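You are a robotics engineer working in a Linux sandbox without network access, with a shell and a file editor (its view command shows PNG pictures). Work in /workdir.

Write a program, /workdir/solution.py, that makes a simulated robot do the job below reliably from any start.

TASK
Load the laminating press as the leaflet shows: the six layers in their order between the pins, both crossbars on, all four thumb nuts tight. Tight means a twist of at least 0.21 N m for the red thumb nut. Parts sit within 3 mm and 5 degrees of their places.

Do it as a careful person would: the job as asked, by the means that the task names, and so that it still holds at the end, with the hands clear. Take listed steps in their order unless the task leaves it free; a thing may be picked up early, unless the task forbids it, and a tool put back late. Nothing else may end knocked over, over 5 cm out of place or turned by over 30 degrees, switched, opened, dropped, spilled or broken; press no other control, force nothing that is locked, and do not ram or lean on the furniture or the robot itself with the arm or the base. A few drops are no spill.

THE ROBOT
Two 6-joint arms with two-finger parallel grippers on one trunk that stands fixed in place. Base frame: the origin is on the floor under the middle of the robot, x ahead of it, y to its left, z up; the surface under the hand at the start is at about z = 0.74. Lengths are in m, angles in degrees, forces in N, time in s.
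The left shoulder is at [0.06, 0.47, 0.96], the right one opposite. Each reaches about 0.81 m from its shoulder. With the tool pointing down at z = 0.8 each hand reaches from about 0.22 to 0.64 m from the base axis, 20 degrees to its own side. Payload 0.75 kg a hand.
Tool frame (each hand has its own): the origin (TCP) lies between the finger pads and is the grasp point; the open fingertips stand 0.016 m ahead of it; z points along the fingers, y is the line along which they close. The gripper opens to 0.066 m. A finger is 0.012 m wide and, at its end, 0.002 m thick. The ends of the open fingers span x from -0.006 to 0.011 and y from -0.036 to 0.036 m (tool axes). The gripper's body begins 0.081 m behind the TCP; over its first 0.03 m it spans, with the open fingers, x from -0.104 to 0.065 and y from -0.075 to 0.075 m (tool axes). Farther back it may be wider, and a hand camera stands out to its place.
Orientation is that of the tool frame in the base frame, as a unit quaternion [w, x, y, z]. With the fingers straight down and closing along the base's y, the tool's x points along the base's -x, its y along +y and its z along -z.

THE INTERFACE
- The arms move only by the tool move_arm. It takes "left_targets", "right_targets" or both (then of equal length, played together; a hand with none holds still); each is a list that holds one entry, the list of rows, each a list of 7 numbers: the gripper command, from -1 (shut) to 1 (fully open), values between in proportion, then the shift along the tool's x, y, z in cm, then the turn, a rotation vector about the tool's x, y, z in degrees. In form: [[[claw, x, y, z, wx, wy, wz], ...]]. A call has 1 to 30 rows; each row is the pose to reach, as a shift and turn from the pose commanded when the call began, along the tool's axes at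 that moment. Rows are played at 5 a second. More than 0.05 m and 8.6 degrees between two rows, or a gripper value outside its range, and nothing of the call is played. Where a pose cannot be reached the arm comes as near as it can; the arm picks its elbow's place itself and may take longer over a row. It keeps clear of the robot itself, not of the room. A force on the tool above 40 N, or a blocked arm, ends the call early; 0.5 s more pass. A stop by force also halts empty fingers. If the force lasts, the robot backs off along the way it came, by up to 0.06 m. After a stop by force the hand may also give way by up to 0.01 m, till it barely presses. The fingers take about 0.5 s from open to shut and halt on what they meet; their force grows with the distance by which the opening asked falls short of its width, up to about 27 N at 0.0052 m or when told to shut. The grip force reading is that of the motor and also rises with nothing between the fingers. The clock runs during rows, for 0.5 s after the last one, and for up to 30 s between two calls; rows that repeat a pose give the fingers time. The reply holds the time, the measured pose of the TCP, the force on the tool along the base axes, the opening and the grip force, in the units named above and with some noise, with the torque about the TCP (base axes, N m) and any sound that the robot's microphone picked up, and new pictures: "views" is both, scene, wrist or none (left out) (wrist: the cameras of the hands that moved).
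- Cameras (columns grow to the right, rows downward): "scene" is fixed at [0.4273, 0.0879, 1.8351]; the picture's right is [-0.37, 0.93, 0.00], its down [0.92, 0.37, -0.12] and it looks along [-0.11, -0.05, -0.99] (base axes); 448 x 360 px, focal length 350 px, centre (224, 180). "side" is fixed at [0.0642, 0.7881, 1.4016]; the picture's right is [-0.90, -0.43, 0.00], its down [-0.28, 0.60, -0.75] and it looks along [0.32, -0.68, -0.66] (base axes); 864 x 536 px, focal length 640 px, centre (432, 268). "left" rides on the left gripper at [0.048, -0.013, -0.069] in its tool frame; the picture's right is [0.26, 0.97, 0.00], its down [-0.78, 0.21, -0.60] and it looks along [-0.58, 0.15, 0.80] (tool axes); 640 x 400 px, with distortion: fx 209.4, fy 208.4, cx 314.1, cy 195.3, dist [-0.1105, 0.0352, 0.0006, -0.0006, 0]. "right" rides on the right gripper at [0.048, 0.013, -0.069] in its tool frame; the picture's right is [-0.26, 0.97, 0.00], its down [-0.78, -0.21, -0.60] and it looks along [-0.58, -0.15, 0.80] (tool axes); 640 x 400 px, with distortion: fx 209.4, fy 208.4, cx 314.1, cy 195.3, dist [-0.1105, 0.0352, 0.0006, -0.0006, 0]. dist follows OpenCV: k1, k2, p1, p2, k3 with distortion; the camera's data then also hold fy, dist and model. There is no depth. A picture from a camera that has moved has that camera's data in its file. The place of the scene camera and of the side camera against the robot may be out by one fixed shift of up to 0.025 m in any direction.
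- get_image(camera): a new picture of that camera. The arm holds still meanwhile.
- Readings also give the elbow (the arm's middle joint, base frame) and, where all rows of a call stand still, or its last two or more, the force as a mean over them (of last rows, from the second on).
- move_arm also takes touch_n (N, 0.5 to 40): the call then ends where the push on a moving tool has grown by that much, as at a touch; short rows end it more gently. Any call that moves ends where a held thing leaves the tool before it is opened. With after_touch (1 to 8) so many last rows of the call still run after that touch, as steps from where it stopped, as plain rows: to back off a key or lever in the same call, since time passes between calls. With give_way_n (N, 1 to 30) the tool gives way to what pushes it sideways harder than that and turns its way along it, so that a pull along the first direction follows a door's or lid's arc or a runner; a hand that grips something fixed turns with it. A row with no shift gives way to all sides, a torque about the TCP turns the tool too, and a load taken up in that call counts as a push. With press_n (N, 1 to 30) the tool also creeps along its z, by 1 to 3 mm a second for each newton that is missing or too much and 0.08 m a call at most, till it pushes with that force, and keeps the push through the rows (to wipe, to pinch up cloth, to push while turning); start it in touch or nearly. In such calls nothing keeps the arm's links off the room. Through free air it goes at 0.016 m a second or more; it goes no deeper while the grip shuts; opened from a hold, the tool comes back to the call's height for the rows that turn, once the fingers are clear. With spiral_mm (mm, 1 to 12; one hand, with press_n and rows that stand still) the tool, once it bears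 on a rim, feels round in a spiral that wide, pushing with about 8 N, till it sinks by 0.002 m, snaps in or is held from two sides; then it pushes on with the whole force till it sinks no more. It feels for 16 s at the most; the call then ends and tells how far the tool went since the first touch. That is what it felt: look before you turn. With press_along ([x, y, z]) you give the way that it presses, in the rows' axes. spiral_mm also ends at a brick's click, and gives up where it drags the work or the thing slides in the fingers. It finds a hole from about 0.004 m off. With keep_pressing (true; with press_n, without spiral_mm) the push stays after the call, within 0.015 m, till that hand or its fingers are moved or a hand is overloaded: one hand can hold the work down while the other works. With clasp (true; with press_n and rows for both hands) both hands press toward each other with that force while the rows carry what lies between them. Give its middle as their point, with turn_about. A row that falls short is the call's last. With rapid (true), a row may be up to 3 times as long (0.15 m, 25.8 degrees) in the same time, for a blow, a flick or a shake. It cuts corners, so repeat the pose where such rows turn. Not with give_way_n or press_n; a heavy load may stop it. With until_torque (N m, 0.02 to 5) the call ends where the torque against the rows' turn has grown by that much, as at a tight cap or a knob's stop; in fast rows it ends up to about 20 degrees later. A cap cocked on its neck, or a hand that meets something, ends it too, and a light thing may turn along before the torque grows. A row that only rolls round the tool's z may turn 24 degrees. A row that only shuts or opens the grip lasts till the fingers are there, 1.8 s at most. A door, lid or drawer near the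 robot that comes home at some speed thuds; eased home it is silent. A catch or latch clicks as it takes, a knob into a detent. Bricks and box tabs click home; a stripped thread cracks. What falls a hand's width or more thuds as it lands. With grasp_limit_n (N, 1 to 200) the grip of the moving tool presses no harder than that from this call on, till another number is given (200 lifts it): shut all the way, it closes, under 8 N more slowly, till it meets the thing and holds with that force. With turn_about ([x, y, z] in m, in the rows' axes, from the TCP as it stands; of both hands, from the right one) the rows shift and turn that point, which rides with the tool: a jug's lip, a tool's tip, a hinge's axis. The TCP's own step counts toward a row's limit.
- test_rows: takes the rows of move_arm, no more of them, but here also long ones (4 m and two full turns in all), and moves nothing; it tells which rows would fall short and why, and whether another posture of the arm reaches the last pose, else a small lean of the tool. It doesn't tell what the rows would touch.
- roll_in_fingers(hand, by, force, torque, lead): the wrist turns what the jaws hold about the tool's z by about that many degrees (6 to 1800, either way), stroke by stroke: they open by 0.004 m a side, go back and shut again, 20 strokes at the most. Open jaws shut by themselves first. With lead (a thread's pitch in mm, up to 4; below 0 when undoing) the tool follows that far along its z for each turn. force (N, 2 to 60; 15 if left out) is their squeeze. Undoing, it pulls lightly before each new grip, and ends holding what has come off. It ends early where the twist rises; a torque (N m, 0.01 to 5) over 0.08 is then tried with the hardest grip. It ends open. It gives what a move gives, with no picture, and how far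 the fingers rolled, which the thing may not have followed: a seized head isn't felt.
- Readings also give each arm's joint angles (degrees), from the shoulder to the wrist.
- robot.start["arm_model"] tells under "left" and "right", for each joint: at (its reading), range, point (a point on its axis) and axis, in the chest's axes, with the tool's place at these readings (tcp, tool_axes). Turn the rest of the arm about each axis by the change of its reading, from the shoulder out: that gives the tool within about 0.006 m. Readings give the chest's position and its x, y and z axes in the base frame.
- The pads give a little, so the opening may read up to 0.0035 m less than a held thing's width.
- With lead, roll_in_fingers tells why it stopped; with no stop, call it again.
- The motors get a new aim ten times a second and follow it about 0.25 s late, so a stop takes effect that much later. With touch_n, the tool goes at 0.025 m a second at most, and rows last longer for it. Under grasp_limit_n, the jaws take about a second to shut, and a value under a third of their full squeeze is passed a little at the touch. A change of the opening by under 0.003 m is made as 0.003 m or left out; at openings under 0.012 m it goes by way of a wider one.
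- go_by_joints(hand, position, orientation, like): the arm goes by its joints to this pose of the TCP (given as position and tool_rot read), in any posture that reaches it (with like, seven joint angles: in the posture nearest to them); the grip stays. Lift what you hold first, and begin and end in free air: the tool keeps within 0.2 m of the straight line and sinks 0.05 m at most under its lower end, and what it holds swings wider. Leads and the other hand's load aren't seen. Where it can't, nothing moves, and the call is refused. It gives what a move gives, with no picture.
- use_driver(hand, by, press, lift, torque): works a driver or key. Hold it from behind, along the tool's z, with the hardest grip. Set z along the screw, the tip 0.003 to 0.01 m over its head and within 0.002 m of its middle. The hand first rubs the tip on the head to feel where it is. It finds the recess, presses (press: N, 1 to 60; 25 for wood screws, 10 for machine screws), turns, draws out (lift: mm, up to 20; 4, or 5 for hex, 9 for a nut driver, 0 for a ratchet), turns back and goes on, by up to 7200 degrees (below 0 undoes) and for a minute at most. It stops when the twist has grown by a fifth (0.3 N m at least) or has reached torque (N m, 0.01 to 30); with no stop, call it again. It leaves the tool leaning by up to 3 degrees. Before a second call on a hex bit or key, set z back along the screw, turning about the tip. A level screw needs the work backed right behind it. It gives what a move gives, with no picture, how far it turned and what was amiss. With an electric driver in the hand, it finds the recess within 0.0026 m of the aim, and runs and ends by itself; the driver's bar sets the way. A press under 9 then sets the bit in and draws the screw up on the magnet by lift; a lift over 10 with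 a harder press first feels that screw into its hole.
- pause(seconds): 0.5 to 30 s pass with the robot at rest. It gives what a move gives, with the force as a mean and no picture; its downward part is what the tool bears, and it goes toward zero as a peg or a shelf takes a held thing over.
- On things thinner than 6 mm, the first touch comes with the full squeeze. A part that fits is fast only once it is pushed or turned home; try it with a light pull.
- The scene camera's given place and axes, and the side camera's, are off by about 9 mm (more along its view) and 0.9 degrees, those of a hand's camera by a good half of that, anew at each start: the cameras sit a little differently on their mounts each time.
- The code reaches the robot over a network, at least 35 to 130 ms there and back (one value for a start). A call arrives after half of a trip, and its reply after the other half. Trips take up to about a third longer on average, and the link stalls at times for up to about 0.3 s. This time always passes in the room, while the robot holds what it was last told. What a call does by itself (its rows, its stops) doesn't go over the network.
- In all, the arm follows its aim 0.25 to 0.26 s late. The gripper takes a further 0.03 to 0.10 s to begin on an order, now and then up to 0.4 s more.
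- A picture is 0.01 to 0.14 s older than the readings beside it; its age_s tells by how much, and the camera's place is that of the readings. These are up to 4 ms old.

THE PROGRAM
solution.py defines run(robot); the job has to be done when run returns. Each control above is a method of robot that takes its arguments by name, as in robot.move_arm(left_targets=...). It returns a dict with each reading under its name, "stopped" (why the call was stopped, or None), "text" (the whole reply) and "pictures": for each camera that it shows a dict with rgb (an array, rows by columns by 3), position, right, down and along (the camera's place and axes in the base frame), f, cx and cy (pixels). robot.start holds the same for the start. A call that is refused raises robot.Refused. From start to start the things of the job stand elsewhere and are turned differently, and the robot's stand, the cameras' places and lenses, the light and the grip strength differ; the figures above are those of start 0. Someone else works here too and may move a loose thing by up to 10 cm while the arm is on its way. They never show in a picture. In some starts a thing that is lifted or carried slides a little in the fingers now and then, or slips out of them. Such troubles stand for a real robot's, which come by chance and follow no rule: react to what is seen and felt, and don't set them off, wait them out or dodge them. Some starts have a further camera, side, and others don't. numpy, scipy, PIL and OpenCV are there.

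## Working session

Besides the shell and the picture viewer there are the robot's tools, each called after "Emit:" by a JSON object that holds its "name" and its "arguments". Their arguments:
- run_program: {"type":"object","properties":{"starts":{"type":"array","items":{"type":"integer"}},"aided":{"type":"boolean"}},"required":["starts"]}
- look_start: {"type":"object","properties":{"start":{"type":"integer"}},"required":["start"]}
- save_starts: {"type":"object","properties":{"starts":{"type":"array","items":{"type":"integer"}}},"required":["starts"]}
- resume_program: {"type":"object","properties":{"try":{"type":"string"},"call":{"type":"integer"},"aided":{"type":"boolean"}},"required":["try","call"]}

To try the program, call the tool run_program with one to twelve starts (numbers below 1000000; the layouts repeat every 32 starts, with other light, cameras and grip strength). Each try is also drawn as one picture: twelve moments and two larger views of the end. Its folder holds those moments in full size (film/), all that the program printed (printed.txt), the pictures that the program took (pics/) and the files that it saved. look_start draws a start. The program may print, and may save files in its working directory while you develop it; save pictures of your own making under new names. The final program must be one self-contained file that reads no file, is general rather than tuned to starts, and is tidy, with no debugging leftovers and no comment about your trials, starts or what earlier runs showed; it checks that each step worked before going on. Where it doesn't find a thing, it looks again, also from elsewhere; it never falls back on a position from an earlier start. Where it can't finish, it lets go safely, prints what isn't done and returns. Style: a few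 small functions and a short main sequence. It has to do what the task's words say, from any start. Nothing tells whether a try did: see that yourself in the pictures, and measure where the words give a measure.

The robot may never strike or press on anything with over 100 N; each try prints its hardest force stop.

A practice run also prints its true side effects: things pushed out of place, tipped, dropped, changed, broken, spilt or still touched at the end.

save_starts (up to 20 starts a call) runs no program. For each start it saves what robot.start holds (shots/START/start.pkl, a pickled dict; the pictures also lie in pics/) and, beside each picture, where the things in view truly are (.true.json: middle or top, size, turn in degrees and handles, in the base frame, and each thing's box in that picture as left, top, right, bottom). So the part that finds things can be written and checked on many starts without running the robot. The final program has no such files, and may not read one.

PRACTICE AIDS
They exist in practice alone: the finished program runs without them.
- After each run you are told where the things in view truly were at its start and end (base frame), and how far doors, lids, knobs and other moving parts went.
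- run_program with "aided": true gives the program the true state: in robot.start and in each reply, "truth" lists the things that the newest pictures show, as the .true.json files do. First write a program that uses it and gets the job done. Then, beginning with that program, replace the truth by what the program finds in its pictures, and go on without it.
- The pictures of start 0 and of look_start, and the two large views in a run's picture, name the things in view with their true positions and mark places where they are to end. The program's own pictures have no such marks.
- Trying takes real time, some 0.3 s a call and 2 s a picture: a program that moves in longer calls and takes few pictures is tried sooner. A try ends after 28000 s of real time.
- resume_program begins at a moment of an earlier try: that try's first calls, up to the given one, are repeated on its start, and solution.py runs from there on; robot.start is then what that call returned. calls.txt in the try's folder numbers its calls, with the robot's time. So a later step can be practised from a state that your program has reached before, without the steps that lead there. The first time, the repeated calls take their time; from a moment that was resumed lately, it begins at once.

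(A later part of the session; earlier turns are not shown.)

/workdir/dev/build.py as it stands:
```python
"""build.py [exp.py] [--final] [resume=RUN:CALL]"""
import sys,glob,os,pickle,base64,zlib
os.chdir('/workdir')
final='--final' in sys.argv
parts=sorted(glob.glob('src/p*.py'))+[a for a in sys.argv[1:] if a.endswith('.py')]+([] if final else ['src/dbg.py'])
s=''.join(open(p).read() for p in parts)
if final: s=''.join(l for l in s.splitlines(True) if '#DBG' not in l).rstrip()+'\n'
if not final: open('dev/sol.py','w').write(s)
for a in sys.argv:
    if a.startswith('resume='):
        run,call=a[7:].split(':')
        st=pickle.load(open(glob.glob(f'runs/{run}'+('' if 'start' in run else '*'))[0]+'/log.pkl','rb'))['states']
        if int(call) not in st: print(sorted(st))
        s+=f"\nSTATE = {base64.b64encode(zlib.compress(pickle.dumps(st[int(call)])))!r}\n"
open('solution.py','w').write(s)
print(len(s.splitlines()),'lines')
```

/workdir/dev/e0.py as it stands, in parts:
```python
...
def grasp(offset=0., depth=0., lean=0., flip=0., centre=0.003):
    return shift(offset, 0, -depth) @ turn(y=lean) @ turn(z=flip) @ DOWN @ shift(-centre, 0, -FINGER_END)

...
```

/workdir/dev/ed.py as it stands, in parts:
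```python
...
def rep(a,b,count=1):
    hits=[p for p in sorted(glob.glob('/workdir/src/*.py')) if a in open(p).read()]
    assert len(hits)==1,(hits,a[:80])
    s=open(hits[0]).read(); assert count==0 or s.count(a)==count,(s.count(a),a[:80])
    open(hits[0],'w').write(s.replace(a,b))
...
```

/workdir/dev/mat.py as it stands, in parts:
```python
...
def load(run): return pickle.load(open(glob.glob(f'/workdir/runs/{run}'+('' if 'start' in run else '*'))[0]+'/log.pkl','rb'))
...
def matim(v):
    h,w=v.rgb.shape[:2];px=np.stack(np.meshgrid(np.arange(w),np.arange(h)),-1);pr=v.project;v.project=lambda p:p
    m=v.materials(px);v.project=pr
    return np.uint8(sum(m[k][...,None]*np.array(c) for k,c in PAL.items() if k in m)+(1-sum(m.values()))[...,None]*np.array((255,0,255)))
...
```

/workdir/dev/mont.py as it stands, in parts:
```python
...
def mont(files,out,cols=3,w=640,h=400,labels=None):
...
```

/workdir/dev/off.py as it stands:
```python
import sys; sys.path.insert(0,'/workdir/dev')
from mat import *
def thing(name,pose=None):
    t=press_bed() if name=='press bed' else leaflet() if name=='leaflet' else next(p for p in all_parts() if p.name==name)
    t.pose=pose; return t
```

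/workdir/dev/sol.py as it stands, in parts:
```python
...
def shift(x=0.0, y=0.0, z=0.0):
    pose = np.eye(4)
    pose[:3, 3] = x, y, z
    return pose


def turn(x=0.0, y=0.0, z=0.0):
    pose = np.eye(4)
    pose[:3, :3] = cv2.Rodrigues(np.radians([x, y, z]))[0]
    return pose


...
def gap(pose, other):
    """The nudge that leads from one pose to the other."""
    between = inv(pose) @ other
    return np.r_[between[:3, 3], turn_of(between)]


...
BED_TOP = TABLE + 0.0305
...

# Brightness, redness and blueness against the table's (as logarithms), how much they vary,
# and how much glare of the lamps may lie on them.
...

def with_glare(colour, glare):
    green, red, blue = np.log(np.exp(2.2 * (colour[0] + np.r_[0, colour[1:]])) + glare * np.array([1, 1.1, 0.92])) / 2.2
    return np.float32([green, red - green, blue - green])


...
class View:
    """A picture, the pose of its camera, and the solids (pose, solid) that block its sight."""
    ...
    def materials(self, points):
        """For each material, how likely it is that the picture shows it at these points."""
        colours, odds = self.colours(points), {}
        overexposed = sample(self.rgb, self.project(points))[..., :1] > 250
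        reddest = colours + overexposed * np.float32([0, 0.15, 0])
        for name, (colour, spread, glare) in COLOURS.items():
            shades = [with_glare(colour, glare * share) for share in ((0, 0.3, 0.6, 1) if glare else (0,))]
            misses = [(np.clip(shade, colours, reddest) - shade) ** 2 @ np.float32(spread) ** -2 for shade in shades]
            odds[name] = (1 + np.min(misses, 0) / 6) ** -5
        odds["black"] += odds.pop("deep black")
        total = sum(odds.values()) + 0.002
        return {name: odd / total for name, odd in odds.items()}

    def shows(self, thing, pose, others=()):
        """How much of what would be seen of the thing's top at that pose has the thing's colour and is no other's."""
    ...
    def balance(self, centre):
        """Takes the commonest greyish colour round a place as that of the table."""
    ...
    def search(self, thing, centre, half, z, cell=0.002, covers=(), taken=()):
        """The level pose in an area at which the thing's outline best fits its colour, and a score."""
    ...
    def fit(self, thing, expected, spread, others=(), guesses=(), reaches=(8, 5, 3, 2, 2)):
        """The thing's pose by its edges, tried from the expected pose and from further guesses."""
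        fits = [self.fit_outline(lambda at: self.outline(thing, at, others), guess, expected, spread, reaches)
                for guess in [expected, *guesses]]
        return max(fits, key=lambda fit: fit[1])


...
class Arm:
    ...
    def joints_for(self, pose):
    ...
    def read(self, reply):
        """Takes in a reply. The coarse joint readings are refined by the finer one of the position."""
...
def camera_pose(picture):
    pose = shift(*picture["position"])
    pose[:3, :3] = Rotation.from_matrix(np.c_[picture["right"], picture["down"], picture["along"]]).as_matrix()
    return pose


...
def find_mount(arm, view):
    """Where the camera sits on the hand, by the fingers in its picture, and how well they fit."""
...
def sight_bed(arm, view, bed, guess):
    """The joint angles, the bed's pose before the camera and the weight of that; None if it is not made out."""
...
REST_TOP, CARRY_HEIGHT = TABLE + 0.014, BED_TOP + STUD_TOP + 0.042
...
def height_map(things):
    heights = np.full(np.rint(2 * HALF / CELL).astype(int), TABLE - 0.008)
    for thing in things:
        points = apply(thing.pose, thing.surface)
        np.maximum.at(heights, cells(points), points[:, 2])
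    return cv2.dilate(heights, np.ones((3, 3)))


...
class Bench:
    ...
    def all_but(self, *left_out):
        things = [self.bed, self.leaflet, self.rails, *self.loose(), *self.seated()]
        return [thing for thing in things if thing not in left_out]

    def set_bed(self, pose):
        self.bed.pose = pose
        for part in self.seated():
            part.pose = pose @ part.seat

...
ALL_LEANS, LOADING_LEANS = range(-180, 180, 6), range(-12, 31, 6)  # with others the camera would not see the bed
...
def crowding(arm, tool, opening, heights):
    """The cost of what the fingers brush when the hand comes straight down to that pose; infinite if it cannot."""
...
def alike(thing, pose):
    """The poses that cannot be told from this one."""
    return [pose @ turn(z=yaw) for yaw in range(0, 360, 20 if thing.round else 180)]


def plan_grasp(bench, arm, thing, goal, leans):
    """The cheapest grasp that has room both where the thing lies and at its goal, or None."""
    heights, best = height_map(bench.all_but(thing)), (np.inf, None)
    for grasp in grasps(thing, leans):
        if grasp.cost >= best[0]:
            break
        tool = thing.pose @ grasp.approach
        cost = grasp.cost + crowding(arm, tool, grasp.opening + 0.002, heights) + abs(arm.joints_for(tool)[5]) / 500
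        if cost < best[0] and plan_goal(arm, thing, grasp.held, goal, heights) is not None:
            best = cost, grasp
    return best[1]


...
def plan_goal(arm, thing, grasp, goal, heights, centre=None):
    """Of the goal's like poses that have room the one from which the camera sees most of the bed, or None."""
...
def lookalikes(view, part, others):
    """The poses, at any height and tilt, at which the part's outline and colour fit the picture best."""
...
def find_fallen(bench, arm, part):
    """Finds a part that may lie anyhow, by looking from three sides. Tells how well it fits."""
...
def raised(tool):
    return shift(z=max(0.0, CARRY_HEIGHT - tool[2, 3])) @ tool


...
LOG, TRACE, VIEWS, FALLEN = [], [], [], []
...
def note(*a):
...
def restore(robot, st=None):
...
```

View /workdir/pics/a.png

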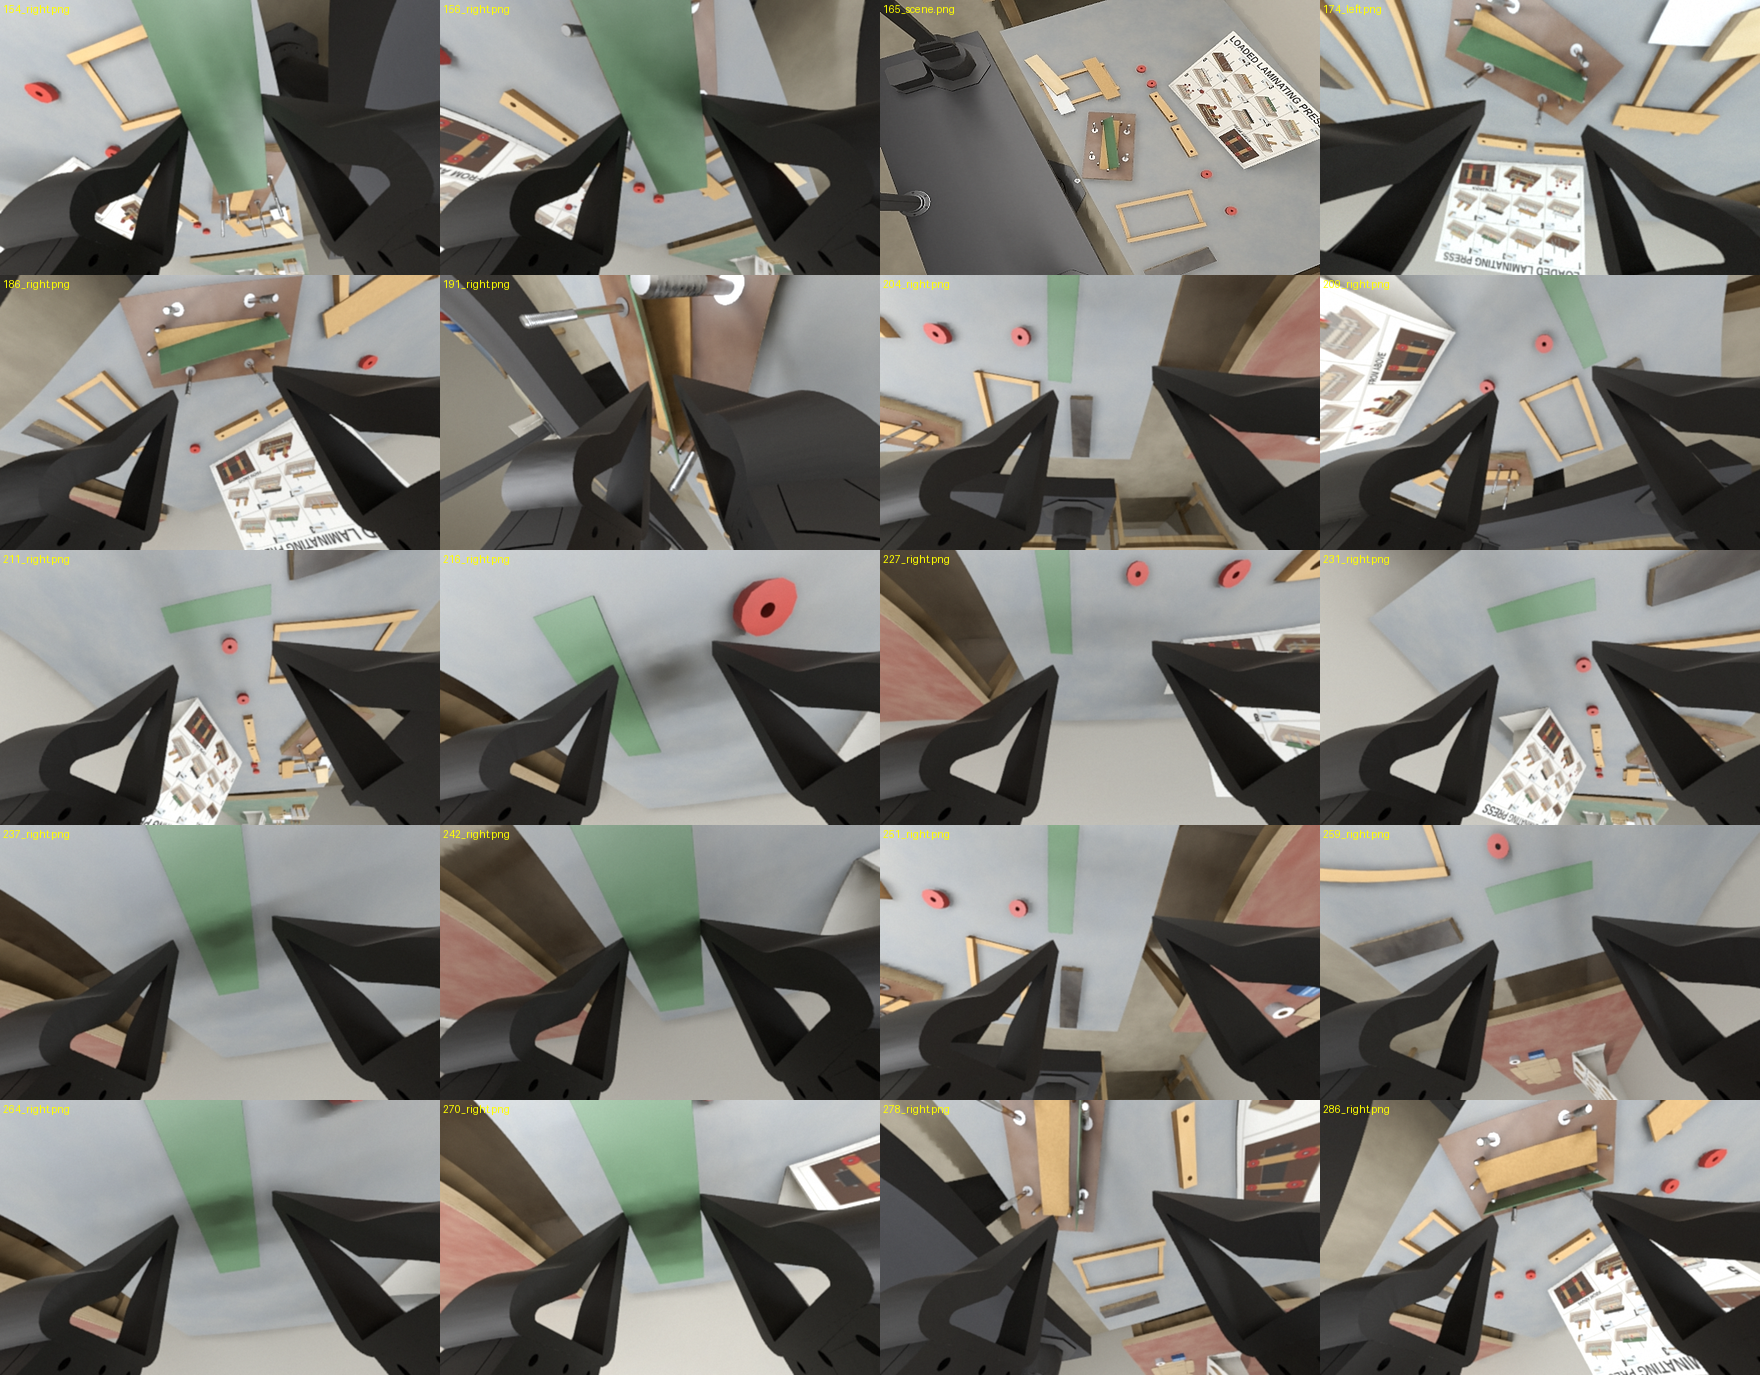

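```bash
cd /workdir && cat dev/slips.py dev/drop.py dev/ff.py; python3 dev/slips.py 02[246] | cut -c1-170; python3 dev/slips.py 03[67] | cut -c1-170
```

```text
import sys,glob,pickle,numpy as np
for p in sorted(glob.glob(f'/workdir/runs/{sys.argv[1]}*/log.pkl')):
    L=pickle.load(open(p,'rb'))['log']
    for i,(n,kw,r) in enumerate(L):
        if 'left the tool' in r['text']:
            side='left' if 'left_targets' in kw else 'right'
            j=i
            while j>0 and not (L[j][1].get('grasp_limit_n')): j-=1
            print(p.split('/')[-2],i,side,'since grip %.1f s'%(r['time_s']-L[j][2]['time_s']),'calls',i-j,'from',L[j][2][side+'_position'],'at',r[side+'_position'],'open',L[j][2][side+'_opening'],r[side+'_opening'],'lim',L[j][1]['grasp_limit_n'])


PLAIN = PLAIN_KEYS
RNG = np.random.default_rng()
DROP = dict(left=None, todo=set())
_play = Arm.play


def _dplay(self, aims, **options):
    if self.load is None or id(self.load) not in DROP['todo'] or self.claw != -1:
        return _play(self, aims, **options)
    if DROP['left'] is None:
        DROP['left'] = RNG.uniform(0.02, 0.19 + norm((self.pose - BENCH[0].bed.pose)[:2, 3]))
    here = self.forward(self.aim)[:3, 3]
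    for k, aim in enumerate(aims):
        there = self.forward(aim)[:3, 3]
        DROP['left'] -= norm(there - here); here = there
        if DROP['left'] < 0:
            origin = self.forward(self.aim)
            if k > 27:
                _play(self, aims[:k - 5]); aims, k, origin = aims[k - 5:], 5, self.forward(self.aim)
            rows = [[-1, *(gap(origin, self.forward(a)) * np.repeat([100, 1], 3)).tolist()] for a in list(aims[:k + 1]) + [aims[min(k + 1, len(aims) - 1)]]]
            rows[-1][0] = rows[-2][0] = float(min(1, 2 * (self.opening + 0.012) / FULL_OPENING - 1))
            self.read(self.robot.move_arm(**{self.side + '_targets': [rows]}))
            self.aim = aims[min(k + 1, len(aims) - 1)] if not self.reply['stopped'] else self.joints.copy()
            self.robot.pause(seconds=1)
            note('DROPPED', self.load.name, self.pose, gap(BENCH[0].bed.pose, self.pose)[:3] * 1000)
            DROP['todo'].discard(id(self.load)); DROP['left'] = None
            _play(self, [self.aim] * 2, grasp_limit_n=200)
            return False
    return _play(self, aims, **options)


Arm.play = _dplay
BENCH = []
_binit = Bench.__init__


def _dinit(self, robot, parts):
    _binit(self, robot, parts); BENCH.append(self)
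    DROP['todo'] = {id(p) for p in parts if RNG.random() < (P_LAYER if p.is_layer else P_SMALL)}


Bench.__init__ = _dinit
"""ff.py runs..: replays find_fallen on logged views (first case per true pose) and compares with the truth"""
import sys,os; sys.path.insert(0,'/workdir/dev')
from off import *
import sol
for run in sys.argv[1:]:
    if not os.path.exists(f'runs/{run}/log.pkl'): continue
    L=load(run);seen=set();F=L.get('fallen',[])
    for f in F:
        sol.LOG[:]=L['log'][:f['call']];sol.VIEWS.clear();sol.TRACE.clear()
        b=restore(None,L['states'][f['call']]);p=b.parts[f['index']];p.pose=f['start']
        tr=truth(p.name,p.pose)
        if not tr or str(tr) in seen: continue
        seen.add(str(tr));it=iter([view_of(v) for v in L['views'][f['view']:f['view']+3]]);sol.look_down_on=lambda *a:next(it)
        m,_=find_fallen(b,None,p);(c,yaw,tilt),=truth(p.name,p.pose);off=b.bed.pose[:2,3]-truth('press')[0][0][:2]
        e=(apply(p.pose,(0,0,-p.size[2]/2))-np.r_[off,0]-c)*1000;t=np.degrees(np.arccos(p.pose[2,2]))
        dt=t-(tilt if p.round else min(tilt,180-tilt))
        print(run,f['view'],p.name[:8],round(m,2),e.round(),'tilt',tilt,round(dt),'BAD' if m<.5 or norm(e)>12 or abs(dt)>9 else '',flush=True)
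022_start10 88 left since grip 5.2 s calls 2 from [0.6198, 0.4404, 0.756] at [0.62, 0.4408, 0.8992] open 0.0496 0.0194 lim 12
022_start13 942 left since grip 4.2 s calls 3 from [0.3935, 0.02, 0.8592] at [0.3837, 0.011, 0.859] open 0.029 0.0 lim 200
022_start2 96 right since grip 1.9 s calls 1 from [0.3727, -0.3247, 0.7795] at [0.3729, -0.3251, 0.798] open 0.0493 0.0 lim 200
022_start2 199 left since grip 19.2 s calls 11 from [0.3174, 0.2232, 0.7666] at [0.3632, -0.0253, 0.8245] open 0.0493 0.0306 lim 12
022_start7 300 left since grip 9.5 s calls 4 from [0.3155, 0.3126, 0.7674] at [0.3688, 0.0365, 0.9022] open 0.0493 0.0286 lim 12
022_start8 97 left since grip 5.1 s calls 2 from [0.4749, 0.3367, 0.7646] at [0.4737, 0.3381, 0.8669] open 0.0493 0.0226 lim 12
024_start15 267 left since grip 4.5 s calls 2 from [0.5459, 0.139, 0.7615] at [0.5455, 0.1383, 0.8669] open 0.027 0.0 lim 200
024_start20 202 left since grip 5.0 s calls 2 from [0.3112, 0.3823, 0.7667] at [0.3104, 0.3793, 0.8822] open 0.0493 0.0283 lim 12
024_start22 299 left since grip 4.8 s calls 2 from [0.5345, 0.0184, 0.7633] at [0.5295, 0.0192, 0.8815] open 0.0284 0.0 lim 200
024_start25 100 right since grip 10.8 s calls 4 from [0.3161, -0.3879, 0.7642] at [0.4104, -0.2283, 0.9] open 0.0494 0.0256 lim 12
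024_start4 281 left since grip 2.2 s calls 1 from [0.3204, 0.393, 0.7613] at [0.3198, 0.3933, 0.7801] open 0.0492 0.0 lim 200
024_start4 309 left since grip 11.7 s calls 6 from [0.318, 0.3906, 0.7609] at [0.3282, -0.033, 0.8737] open 0.0492 0.0 lim 200
026_start28 853 left since grip 7.1 s calls 7 from [0.3203, 0.0615, 0.8605] at [0.3069, 0.0587, 0.8612] open 0.0308 0.0 lim 200
026_start29 779 left since grip 5.6 s calls 4 from [0.4226, 0.0572, 0.8611] at [0.4103, 0.0487, 0.8624] open 0.0291 0.0 lim 200
026_start29 816 left since grip 4.3 s calls 4 from [0.3288, 0.0646, 0.8592] at [0.3176, 0.0572, 0.8595] open 0.0295 0.0 lim 200
026_start29 839 left since grip 5.5 s calls 5 from [0.3354, 0.069, 0.859] at [0.3261, 0.0636, 0.8594] open 0.0304 0.0 lim 200
026_start30 747 right since grip 4.1 s calls 4 from [0.3889, -0.0788, 0.8588] at [0.4025, -0.0905, 0.8605] open 0.0298 0.0 lim 200
026_start31 301 left since grip 9.4 s calls 4 from [0.4201, 0.4598, 0.7561] at [0.4296, 0.0934, 0.902] open 0.0495 0.0152 lim 12
026_start31 448 right since grip 2.0 s calls 1 from [0.6009, -0.0604, 0.7588] at [0.5987, -0.0589, 0.7807] open 0.0275 0.0 lim 200
026_start31 913 right since grip 7.6 s calls 7 from [0.313, -0.0709, 0.8584] at [0.3231, -0.0792, 0.8602] open 0.0295 0.0 lim 200
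026_start31 1010 left since grip 5.7 s calls 5 from [0.3084, 0.0445, 0.8599] at [0.2977, 0.042, 0.8606] open 0.0307 0.0 lim 200
026_start64 783 left since grip 3.4 s calls 3 from [0.2837, 0.049, 0.861] at [0.2712, 0.0418, 0.8627] open 0.0285 0.0 lim 200
026_start86 564 right since grip 5.4 s calls 5 from [0.2315, -0.0282, 0.8579] at [0.2455, -0.0345, 0.8594] open 0.0288 0.0 lim 200
026_start86 588 right since grip 7.4 s calls 6 from [0.2271, -0.028, 0.8575] at [0.2376, -0.0355, 0.858] open 0.0288 0.0141 lim 200
026_start86 612 right since grip 8.5 s calls 7 from [0.2247, -0.0246, 0.8583] at [0.2352, -0.0323, 0.8588] open 0.0291 0.0138 lim 200
026_start86 636 right since grip 7.4 s calls 7 from [0.223, -0.0209, 0.8582] at [0.2377, -0.0277, 0.8591] open 0.0291 0.0 lim 200
026_start86 660 right since grip 7.5 s calls 7 from [0.2196, -0.0203, 0.8574] at [0.2233, -0.0245, 0.8583] open 0.0294 0.0 lim 200
026_start86 691 left since grip 6.4 s calls 6 from [0.2102, 0.0043, 0.8615] at [0.1988, 0.0024, 0.8619] open 0.0288 0.0 lim 200
026_start86 871 right since grip 11.2 s calls 9 from [0.312, -0.0351, 0.8584] at [0.3206, -0.0421, 0.8597] open 0.031 0.0 lim 200
026_start86 895 right since grip 7.5 s calls 7 from [0.3133, -0.0229, 0.8571] at [0.3223, -0.0331, 0.8586] open 0.0288 0.0 lim 200
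026_start86 920 right since grip 8.8 s calls 7 from [0.3166, -0.0126, 0.8576] at [0.3253, -0.0201, 0.8586] open 0.0294 0.0 lim 200
026_start86 971 left since grip 7.6 s calls 5 from [0.2165, 0.0246, 0.8612] at [0.2064, 0.0221, 0.8615] open 0.0294 0.0 lim 200
026_start86 993 left since grip 7.5 s calls 5 from [0.2269, 0.0173, 0.8607] at [0.215, 0.0145, 0.8613] open 0.0298 0.0 lim 200
026_start86 1050 left since grip 6.3 s calls 6 from [0.2415, 0.1231, 0.8613] at [0.2339, 0.1231, 0.862] open 0.0294 0.0 lim 200
026_start86 1074 left since grip 7.6 s calls 7 from [0.2541, 0.121, 0.8598] at [0.2489, 0.1218, 0.8604] open 0.0291 0.0 lim 200
026_start86 1099 left since grip 7.4 s calls 7 from [0.2696, 0.1214, 0.8601] at [0.2647, 0.1233, 0.8606] open 0.0298 0.0 lim 200
026_start86 1126 left since grip 8.6 s calls 8 from [0.2848, 0.1184, 0.8599] at [0.282, 0.1211, 0.8606] open 0.0294 0.0 lim 200
026_start86 1151 left since grip 6.9 s calls 7 from [0.3017, 0.1153, 0.8581] at [0.2943, 0.1112, 0.8581] open 0.0304 0.0 lim 200
026_start86 1178 left since grip 9.0 s calls 9 from [0.3154, 0.1181, 0.8594] at [0.314, 0.1218, 0.8601] open 0.031 0.0 lim 200
026_start86 1203 left since grip 8.4 s calls 8 from [0.3332, 0.1124, 0.8598] at [0.3328, 0.1174, 0.8603] open 0.031 0.0 lim 200
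026_start86 1226 left since grip 6.3 s calls 6 from [0.3517, 0.1061, 0.8591] at [0.344, 0.1029, 0.8601] open 0.0304 0.0 lim 200
036_start111 200 right since grip 4.8 s calls 2 from [0.2584, -0.2561, 0.7667] at [0.2562, -0.255, 0.8866] open 0.0494 0.0288 lim 12
036_start213 76 right since grip 1.9 s calls 1 from [0.291, -0.4499, 0.7804] at [0.2917, -0.45, 0.7998] open 0.0493 0.0 lim 200
036_start238 238 right since grip 5.4 s calls 2 from [0.4784, -0.2366, 0.7666] at [0.4781, -0.2371, 0.9007] open 0.0494 0.0259 lim 12
036_start86 51 left since grip 8.4 s calls 4 from [0.4179, 0.414, 0.7646] at [0.3551, 0.1137, 0.9012] open 0.0493 0.0157 lim 12
037_start213 93 right since grip 10.9 s calls 3 from [0.2898, -0.4492, 0.7811] at [0.3838, -0.5674, 0.9018] open 0.0493 0.0 lim 200
037_start238 80 left since grip 2.0 s calls 1 from [0.471, 0.2674, 0.7675] at [0.471, 0.2673, 0.7876] open 0.0494 0.0246 lim 12
037_start238 173 right since grip 5.1 s calls 2 from [0.3135, -0.2359, 0.7654] at [0.3181, -0.2422, 0.9004] open 0.0494 0.0246 lim 12
037_start300 184 left since grip 2.6 s calls 1 from [0.3228, 0.2702, 0.7655] at [0.3229, 0.2696, 0.7838] open 0.0493 0.0295 lim 12
037_start307 232 right since grip 4.7 s calls 2 from [0.4217, -0.4651, 0.7648] at [0.4205, -0.4658, 0.8777] open 0.0493 0.0 lim 200
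037_start318 198 left since grip 4.6 s calls 2 from [0.3247, 0.2357, 0.7655] at [0.3249, 0.2361, 0.8705] open 0.0492 0.0146 lim 12
037_start324 159 left since grip 5.1 s calls 2 from [0.3015, 0.0276, 0.7599] at [0.3025, 0.0311, 0.893] open 0.0499 0.0 lim 200
037_start324 394 right since grip 2.1 s calls 1 from [0.536, -0.1959, 0.7633] at [0.5359, -0.1958, 0.7816] open 0.027 0.0 lim 200
```

```bash
cd /workdir && cat runs/038_start5003/pics/286_right.json | tr -d '\n ' ; echo; cat > dev/t.py <<'E'
import sys,re,json; sys.path.insert(0,'/workdir/dev')
from off import *
from PIL import Image
def pv(n):
    p=json.load(open(f'runs/038_start5003/pics/{n}.json'));p['rgb']=np.array(Image.open(f'runs/038_start5003/pics/{n}.png').convert('RGB'))
    return View(p,camera_pose(p))
v0=pv('045_right');v0.balance((.35,-.15));ims=[]
for n in ('278_right','282_right','286_right','186_right'):
    v=pv(n);v.table_colour=v0.table_colour;ims+=[v.picture['rgb'][:220,120:520],matim(v)[:220,120:520]]
    if n[:3]=='286':
        for x,y in ((260,136),(300,128),(340,120),(280,90)):
            r,g,b=np.log(v.rgb[y,x]);print(np.array([g,r-g,b-g])-v.table_colour)
mont(ims,'pics/a.png',2,720,396)
E
python3 dev/t.py
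```

```text
{"position":[0.3325,0.0005,1.0271],"right":[0.689,0.7207,0.0764],"down":[0.5568,-0.5938,0.5808],"along":[0.4639,-0.3576,-0.8105],"f":209.4,"cx":314.1,"cy":195.3,"fy":208.4,"dist":[-0.1105,0.0352,0.0006,-0.0006,0],"model":"radial","age_s":0.081}
[-0.9515  0.2548 -0.1711]
[-0.6903  0.2208 -0.1306]
[-0.8932  0.1055 -0.2739]
[ 0.1685  0.1969 -0.3681]
```

View /workdir/pics/a.png

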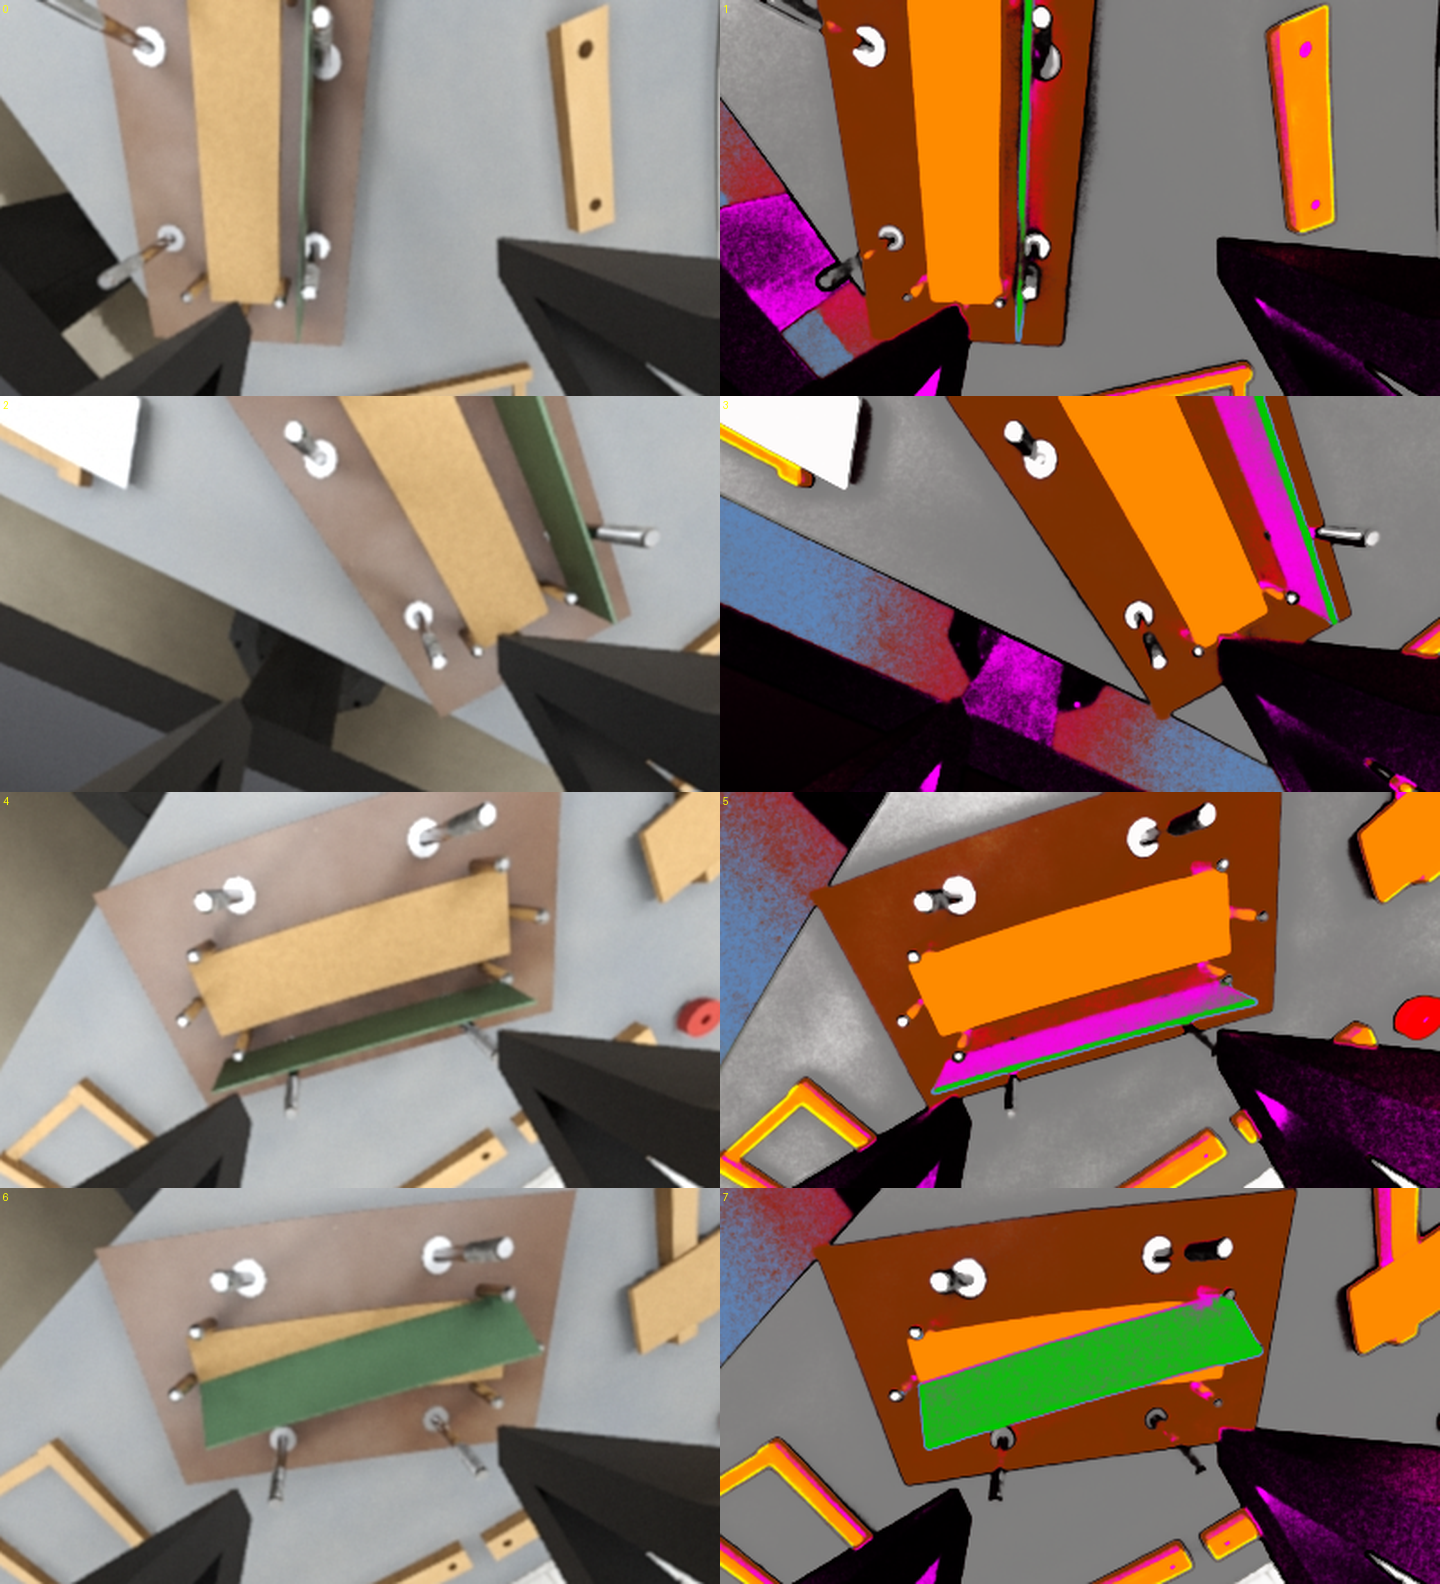

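```bash
cd /workdir && cat >> dev/t.py <<'E'
for n,pts in (('286_right',((260,1065),(330,1045),(400,1025),(470,1003),(330,1035),(400,1012))),('282_right',((530,420),(560,490),(590,560),(515,420),(548,495)))):
    v=pv(n);v.table_colour=v0.table_colour
    for X,Y in pts:
        x,y=int(X/1.8+120),int(Y%396/1.8);r,g,b=np.log(v.rgb[y,x]);print(n,np.array([g,r-g,b-g])-v.table_colour)
E
python3 dev/t.py; cat > dev/t.py <<'E'
import sys,re,json; sys.path.insert(0,'/workdir/dev')
from off import *
L=load('037_start315');b=restore(None,L['states'][84]);arm=b.arms[1];part=b.parts[1];seat=shift(z=.007)
arm.berth=.008
g=plan_grasp(b,arm,part,b.bed.pose@seat,LOADING_LEANS);print(g)
r=L['views'][30];held=inv(r['fits'][0]['pose'])@r['pose']@inv(arm.mount);print(gap(g.held,held))
for h in (g.held,held):
  for pose in alike(part,b.bed.pose@seat):
    t=pose@h;print(arm.joints_for(t),arm.joints_for(raised(t)),crowding(arm,shift(z=.003)@t,.06,height_map(b.all_but(part))-.005*(h is held)))
E
python3 dev/t.py
```

```text
[-0.9515  0.2548 -0.1711]
[-0.6903  0.2208 -0.1306]
[-0.8932  0.1055 -0.2739]
[ 0.1685  0.1969 -0.3681]
286_right [-0.9235 -0.0892 -0.3703]
286_right [-0.8313 -0.0778 -0.4105]
286_right [-0.7437 -0.0915 -0.3724]
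286_right [-0.8024 -0.1123 -0.3634]
286_right [-0.9086 -0.0859 -0.3873]
286_right [-0.9009 -0.0685 -0.3934]
282_right [-0.6331 -0.087  -0.374 ]
282_right [-0.6733 -0.1023 -0.3762]
282_right [-0.8407 -0.134  -0.3937]
282_right [-0.7263 -0.0462 -0.3585]
282_right [-0.7772 -0.0619 -0.3918]
Grasp(cost=np.float64(1.2264000000000004), approach=array([[ 1.    , -0.    , -0.    , -0.0198],
       [-0.    , -1.    ,  0.    ,  0.    ],
       [-0.    ,  0.    , -1.    ,  0.01  ],
       [ 0.    ,  0.    ,  0.    ,  1.    ]]), held=array([[ 1.    , -0.    , -0.    , -0.0198],
       [-0.    , -1.    ,  0.    ,  0.    ],
       [-0.    ,  0.    , -1.    ,  0.01  ],
       [ 0.    ,  0.    ,  0.    ,  1.    ]]), opening=np.float64(0.064))
[-0.0015  0.      0.0007  0.1531 -0.3955 -0.5806]
[ 51.4691  44.8561  73.6725  -1.43    59.9578 143.7625] [ 51.4691  36.0187  66.6932  -1.4306  75.7746 143.7642] inf
[ 54.0752  51.2008  61.1656  -1.433   66.1198 -33.6297] [ 54.0752  43.7025  52.8401  -1.4332  81.9435 -33.6288] 0
[ 51.4146  44.978   73.586   -1.5802  60.3254 143.1993] [ 51.4146  36.0796  66.5864  -1.5659  76.2234 143.1589] inf
[ 54.1279  51.2104  61.2921  -1.3102  65.575  -34.2055] [ 54.1279  43.6332  52.9689  -1.3194  81.4753 -34.1707] inf
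```

```bash
cd /workdir && cat > dev/t.py <<'E'
import sys; sys.path.insert(0,'/workdir/dev')
from ed import *
s=open('src/p2_vision.py').read()
a=s.index('# Brightness, redness');b=s.index('def with_glare')
s=s[:a]+'''# A material, its brightness, redness and blueness against the table's (as logarithms), how much they vary,
# and how much glare of the lamps may lie on it. A second row gives its look in the shade.
COLOURS = [
    ("table", (-0.04, 0.0, 0.0), (0.12, 0.03, 0.035), 0),
    ("floor", (-0.15, 0.06, -0.19), (0.17, 0.03, 0.05), 0),
    ("black", (-0.55, 0.05, -0.035), (0.11, 0.03, 0.035), 0.25),
    ("black", (-1.05, 0.02, 0.0), (0.25, 0.05, 0.06), 0),
    ("white", (0.38, 0.0, 0.0), (0.09, 0.035, 0.05), 0),
    ("green", (-0.15, -0.20, -0.22), (0.20, 0.05, 0.05), 0.4),
    ("green", (-0.75, -0.11, -0.36), (0.20, 0.05, 0.06), 0),
    ("plywood", (0.26, 0.11, -0.22), (0.11, 0.035, 0.05), 0),
    ("tan", (0.03, 0.22, -0.42), (0.17, 0.04, 0.06), 0.2),
    ("brown", (-0.55, 0.29, -0.23), (0.16, 0.05, 0.055), 0.35),
    ("red", (-0.65, 0.85, -0.10), (0.30, 0.18, 0.10), 0.25),
]


'''+s[b:]
open('src/p2_vision.py','w').write(s)
rep("for name, (colour, spread, glare) in COLOURS.items():","for name, colour, spread, glare in COLOURS:")
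rep('''            odds[name] = (1 + np.min(misses, 0) / 6) ** -5
        odds["black"] += odds.pop("deep black")
''','''            odds[name] = odds.get(name, 0) + (1 + np.min(misses, 0) / 6) ** -5
''')
rep('''    heights, best = height_map(bench.all_but(thing)), (np.inf, None)
''','''    heights, best = height_map(bench.all_but(thing)), (np.inf, None)
    with_leeway = cv2.dilate(heights, np.ones((3, 3)))
''')
rep("plan_goal(arm, thing, grasp.held, goal, heights)","plan_goal(arm, thing, grasp.held, goal, with_leeway)")
E
python3 dev/t.py; python3 dev/build.py; cat > dev/t2.py <<'E'
import sys,re,json; sys.path.insert(0,'/workdir/dev')
from off import *
import sol
from PIL import Image
L=load('037_start315');b=restore(None,L['states'][84]);arm=b.arms[1]
def pv(n):
    p=json.load(open(f'runs/038_start5003/pics/{n}.json'));p['rgb']=np.array(Image.open(f'runs/038_start5003/pics/{n}.png').convert('RGB'))
    return View(p,camera_pose(p))
v0=pv('045_right');v0.balance((.35,-.15))
b.bed.pose=shift(.374,-.01,BED_TOP)@turn(z=62)
for p in b.parts: p.pose=p.seat=None
b.parts[0].seat=shift(z=.005);b.set_bed(b.bed.pose)
V=[]
for n in ('278_right','282_right','286_right'):
    v=pv(n);v.table_colour=v0.table_colour
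    arm.pose=v.pose@inv(arm.mount);arm.opening=.066;m,s=find_mount(arm,v)
    bl=lambda:[(v.pose@inv(m)@shift(y=s*.033),so) for s,so in arm.blinds.items()]
    v.blinds=bl()
    _,rel,_=sight_bed(arm,v,b.bed,b.bed.pose);v.pose=b.bed.pose@inv(rel);v.blinds=bl();V.append(v);print(sol.TRACE[-1])
it=iter(V);sol.look_down_on=lambda *a:next(it)
p=b.parts[1];p.pose=shift(.40,-.03,REST_TOP)@turn(z=62)
print(find_fallen(b,arm,p)[0],sol.TRACE[-1])
b.rails.surface=b.rails.surface[:0]
g=plan_grasp(b,arm,p,shift(.4,-.4,.742),ALL_LEANS);print(g)
E
python3 dev/t2.py
```

```text
1668 lines
0 v1: calib right 0.87 [-0.0002 -0.0044 -0.0011 0.68 0.27 -1.05]
0 v2: calib right 0.82 [-0.0067 -0.0066 -0.0027 0.0255 0.66 -0.89]
0 v3: calib right 0.78 [0.0001 0.0006 -0.0021 1.13 0.99 -0.97]
0.5825261448357649 0 v3: FALLEN green backing strip <0.4000 -0.0300 0.7540 y62.0 t0.0> 0.583 <0.4512 -0.0250 0.7453 y53.3 t68.6> [-0.35 0.86 0.37] None
Grasp(cost=np.float64(10.9176), approach=array([[-0.9511,  0.    ,  0.309 , -0.0513],
       [-0.309 ,  0.    , -0.9511,  0.0313],
       [-0.    , -1.    , -0.    , -0.001 ],
       [ 0.    ,  0.    ,  0.    ,  1.    ]]), held=array([[-0.9511,  0.    ,  0.309 , -0.0513],
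       [-0.309 ,  0.    , -0.9511,  0.0313],
       [-0.    , -1.    , -0.    , -0.001 ],
       [ 0.    ,  0.    ,  0.    ,  1.    ]]), opening=np.float64(0.016))
```

```bash
cd /workdir && sed -i '/^it=iter(V)/,$d' dev/t2.py && cp dev/t2.py dev/c5003.py && cat >> dev/t2.py <<'E'
p=b.parts[1];p.pose=shift(.40,-.03,REST_TOP)@turn(z=62);others=[b.parts[0]]
for v in V:
    for z in (.767,.792): 
        g,s=v.search(p,p.pose[:2,3],(.05,.05),z,.002,(),others);note('search',g,s);print(sol.TRACE[-1])
    for pose in lookalikes(v,p,others):
        m=[];q=pose
        for e in V:
            q,share=e.fit(p,q,(0.003, 0.003, 0.003, 3, 3, 2), [b.bed], (), (6, 4, 3, 2, 2));m+=[share,e.shows(p,q,others)]
        note(pose,q,np.array(m));print(sol.TRACE[-1])
for r in (80,90,100):
    q=shift(.409,-.034,.797)@turn(z=62)@turn(x=r);m=[]
    for e in V:
        q,share=e.fit(p,q,(0.003, 0.003, 0.003, 3, 3, 2), [b.bed], (), (6, 4, 3, 2, 2));m+=[share,e.shows(p,q,others)]
    note('true',q,np.array(m));print(sol.TRACE[-1])
E
python3 dev/t2.py
```

```text
0 v1: calib right 0.87 [-0.0002 -0.0044 -0.0011 0.68 0.27 -1.05]
0 v2: calib right 0.82 [-0.0067 -0.0066 -0.0027 0.0255 0.66 -0.89]
0 v3: calib right 0.78 [0.0001 0.0006 -0.0021 1.13 0.99 -0.97]
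0 v3: search <0.4480 0.0180 0.7670 y66.0 t0.0> -0.508
0 v3: search <0.4480 0.0180 0.7920 y69.0 t0.0> -0.492
0 v3: <0.4443 0.0155 0.7794 y62.1 t11.1> <0.4423 0.0151 0.7774 y62.2 t8.4> [0.93 0.0826 0.83 0.40 0.66 0.31]
0 v3: <0.4426 -0.0015 0.7196 y62.2 t35.3> <0.4426 -0.0015 0.7196 y62.2 t35.3> [0. 0.0848 0. 0.36 0. 0.37]
0 v3: <0.4391 0.0048 0.7835 y62.1 t15.9> <0.4352 0.0048 0.7814 y62.1 t10.2> [0.93 0.0729 0.82 0.40 0.72 0.33]
0 v3: <0.4522 0.0168 0.7188 y62.1 t34.8> <0.4519 0.0156 0.7182 y61.4 t34.5> [0. 0.0866 0. 0.35 0. 0.32]
0 v3: <0.4437 0.0159 0.7779 y62.1 t4.8> <0.4440 0.0150 0.7782 y62.1 t7.5> [0.92 0.0921 0.63 0.34 0.49 0.29]
0 v3: <0.4433 0.0156 0.7772 y62.1 t4.7> <0.4440 0.0149 0.7780 y62.1 t7.3> [0.92 0.092 0.63 0.35 0.49 0.29]
0 v3: <0.4434 0.0151 0.7765 y62.1 t1.1> <0.4440 0.0148 0.7752 y61.9 t0.8> [0.89 0.0896 0.62 0.40 0.40 0.31]
0 v3: <0.4435 0.0005 0.7295 y62.2 t37.9> <0.4435 0.0005 0.7295 y62.2 t37.9> [0. 0.0852 0. 0.38 0. 0.40]
0 v3: search <0.4480 0.0180 0.7670 y117.0 t0.0> -0
0 v3: search <0.4480 0.0180 0.7920 y114.0 t0.0> 0
0 v3: <0.4312 -0.0482 0.7610 y53.0 t67.9> <0.4303 -0.0474 0.7609 y53.6 t68.3> [0.24 0.0092 0.52 0.92 0.69 0.87]
0 v3: <0.4330 -0.0577 0.7320 y58.0 t28.3> <0.4329 -0.0576 0.7320 y57.8 t28.3> [0. 0.0027 0. 0.60 0. 0.62]
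0 v3: <0.4262 -0.0666 0.7280 y59.3 t68.8> <0.4235 -0.0649 0.7278 y57.8 t70.3> [0.16 0.0013 0. 0.60 0. 0.59]
0 v3: <0.4327 -0.0562 0.7403 y49.1 t67.7> <0.4306 -0.0548 0.7399 y50.0 t68.5> [0.13 0.0066 0. 0.80 0.55 0.55]
0 v3: <0.4309 -0.0594 0.7417 y53.3 t84.3> <0.4270 -0.0580 0.7404 y56.6 t86.2> [0.24 0.0018 0. 0.76 0. 0.74]
0 v3: <0.4314 -0.0612 0.7423 y46.7 t88.4> <0.4259 -0.0569 0.7408 y52.4 t89.2> [0.20 0.0036 0.57 0.83 0.65 0.82]
0 v3: <0.4322 -0.0549 0.7408 y51.7 t68.0> <0.4312 -0.0551 0.7402 y54.6 t67.9> [0.0956 0.0029 0. 0.72 0.31 0.51]
0 v3: <0.4245 -0.0652 0.7344 y34.4 t46.5> <0.4237 -0.0634 0.7345 y33.4 t47.6> [0.12 0.022 0.38 0.49 0.46 0.53]
0 v3: search <0.4300 -0.0300 0.7670 y54.0 t0.0> -0.132
0 v3: search <0.4260 -0.0360 0.7920 y60.0 t0.0> -0.213
0 v3: <0.4408 -0.0289 0.7341 y64.3 t84.6> <0.4408 -0.0289 0.7341 y64.3 t84.6> [0. 0.0002 0. 0.92 0. 0.93]
0 v3: <0.4294 -0.0378 0.7484 y58.0 t87.5> <0.4283 -0.0371 0.7484 y58.3 t87.5> [0.23 0.0014 0.49 0.93 0.57 0.90]
0 v3: <0.4485 -0.0206 0.7253 y57.3 t85.4> <0.4485 -0.0206 0.7253 y57.3 t85.4> [0. 0.0002 0. 0.92 0. 0.94]
0 v3: <0.4200 -0.0449 0.7637 y65.0 t86.6> <0.4197 -0.0446 0.7644 y65.6 t88.7> [0.15 0.0021 1.00 0.96 0.74 0.92]
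0 v3: <0.4559 -0.0254 0.7211 y60.5 t23.7> <0.4553 -0.0251 0.7208 y60.0 t23.8> [0. 0.003 0. 0.61 0. 0.61]
0 v3: <0.4519 -0.0259 0.7444 y53.2 t67.2> <0.4512 -0.0250 0.7453 y53.3 t68.6> [0.25 0.0021 0.99 0.92 0.88 0.82]
0 v3: <0.4369 -0.0400 0.7462 y60.3 t28.3> <0.4351 -0.0390 0.7459 y60.7 t28.8> [0.19 0.0026 0. 0.59 0. 0.65]
0 v3: <0.4355 -0.0176 0.7884 y53.6 t67.4> <0.4340 -0.0189 0.7903 y53.5 t67.3> [0.31 0.0457 0.99 0.67 0.94 0.34]
0 v3: true <0.4106 -0.0354 0.7970 y62.2 t88.7> [0.56 0.36 0.55 0.88 0.92 0.84]
0 v3: true <0.4105 -0.0352 0.7965 y62.1 t89.7> [0.77 0.73 0.98 0.84 0.98 0.83]
0 v3: true <0.4106 -0.0352 0.7963 y62.1 t89.7> [0.74 0.60 0.97 0.84 0.99 0.83]
```

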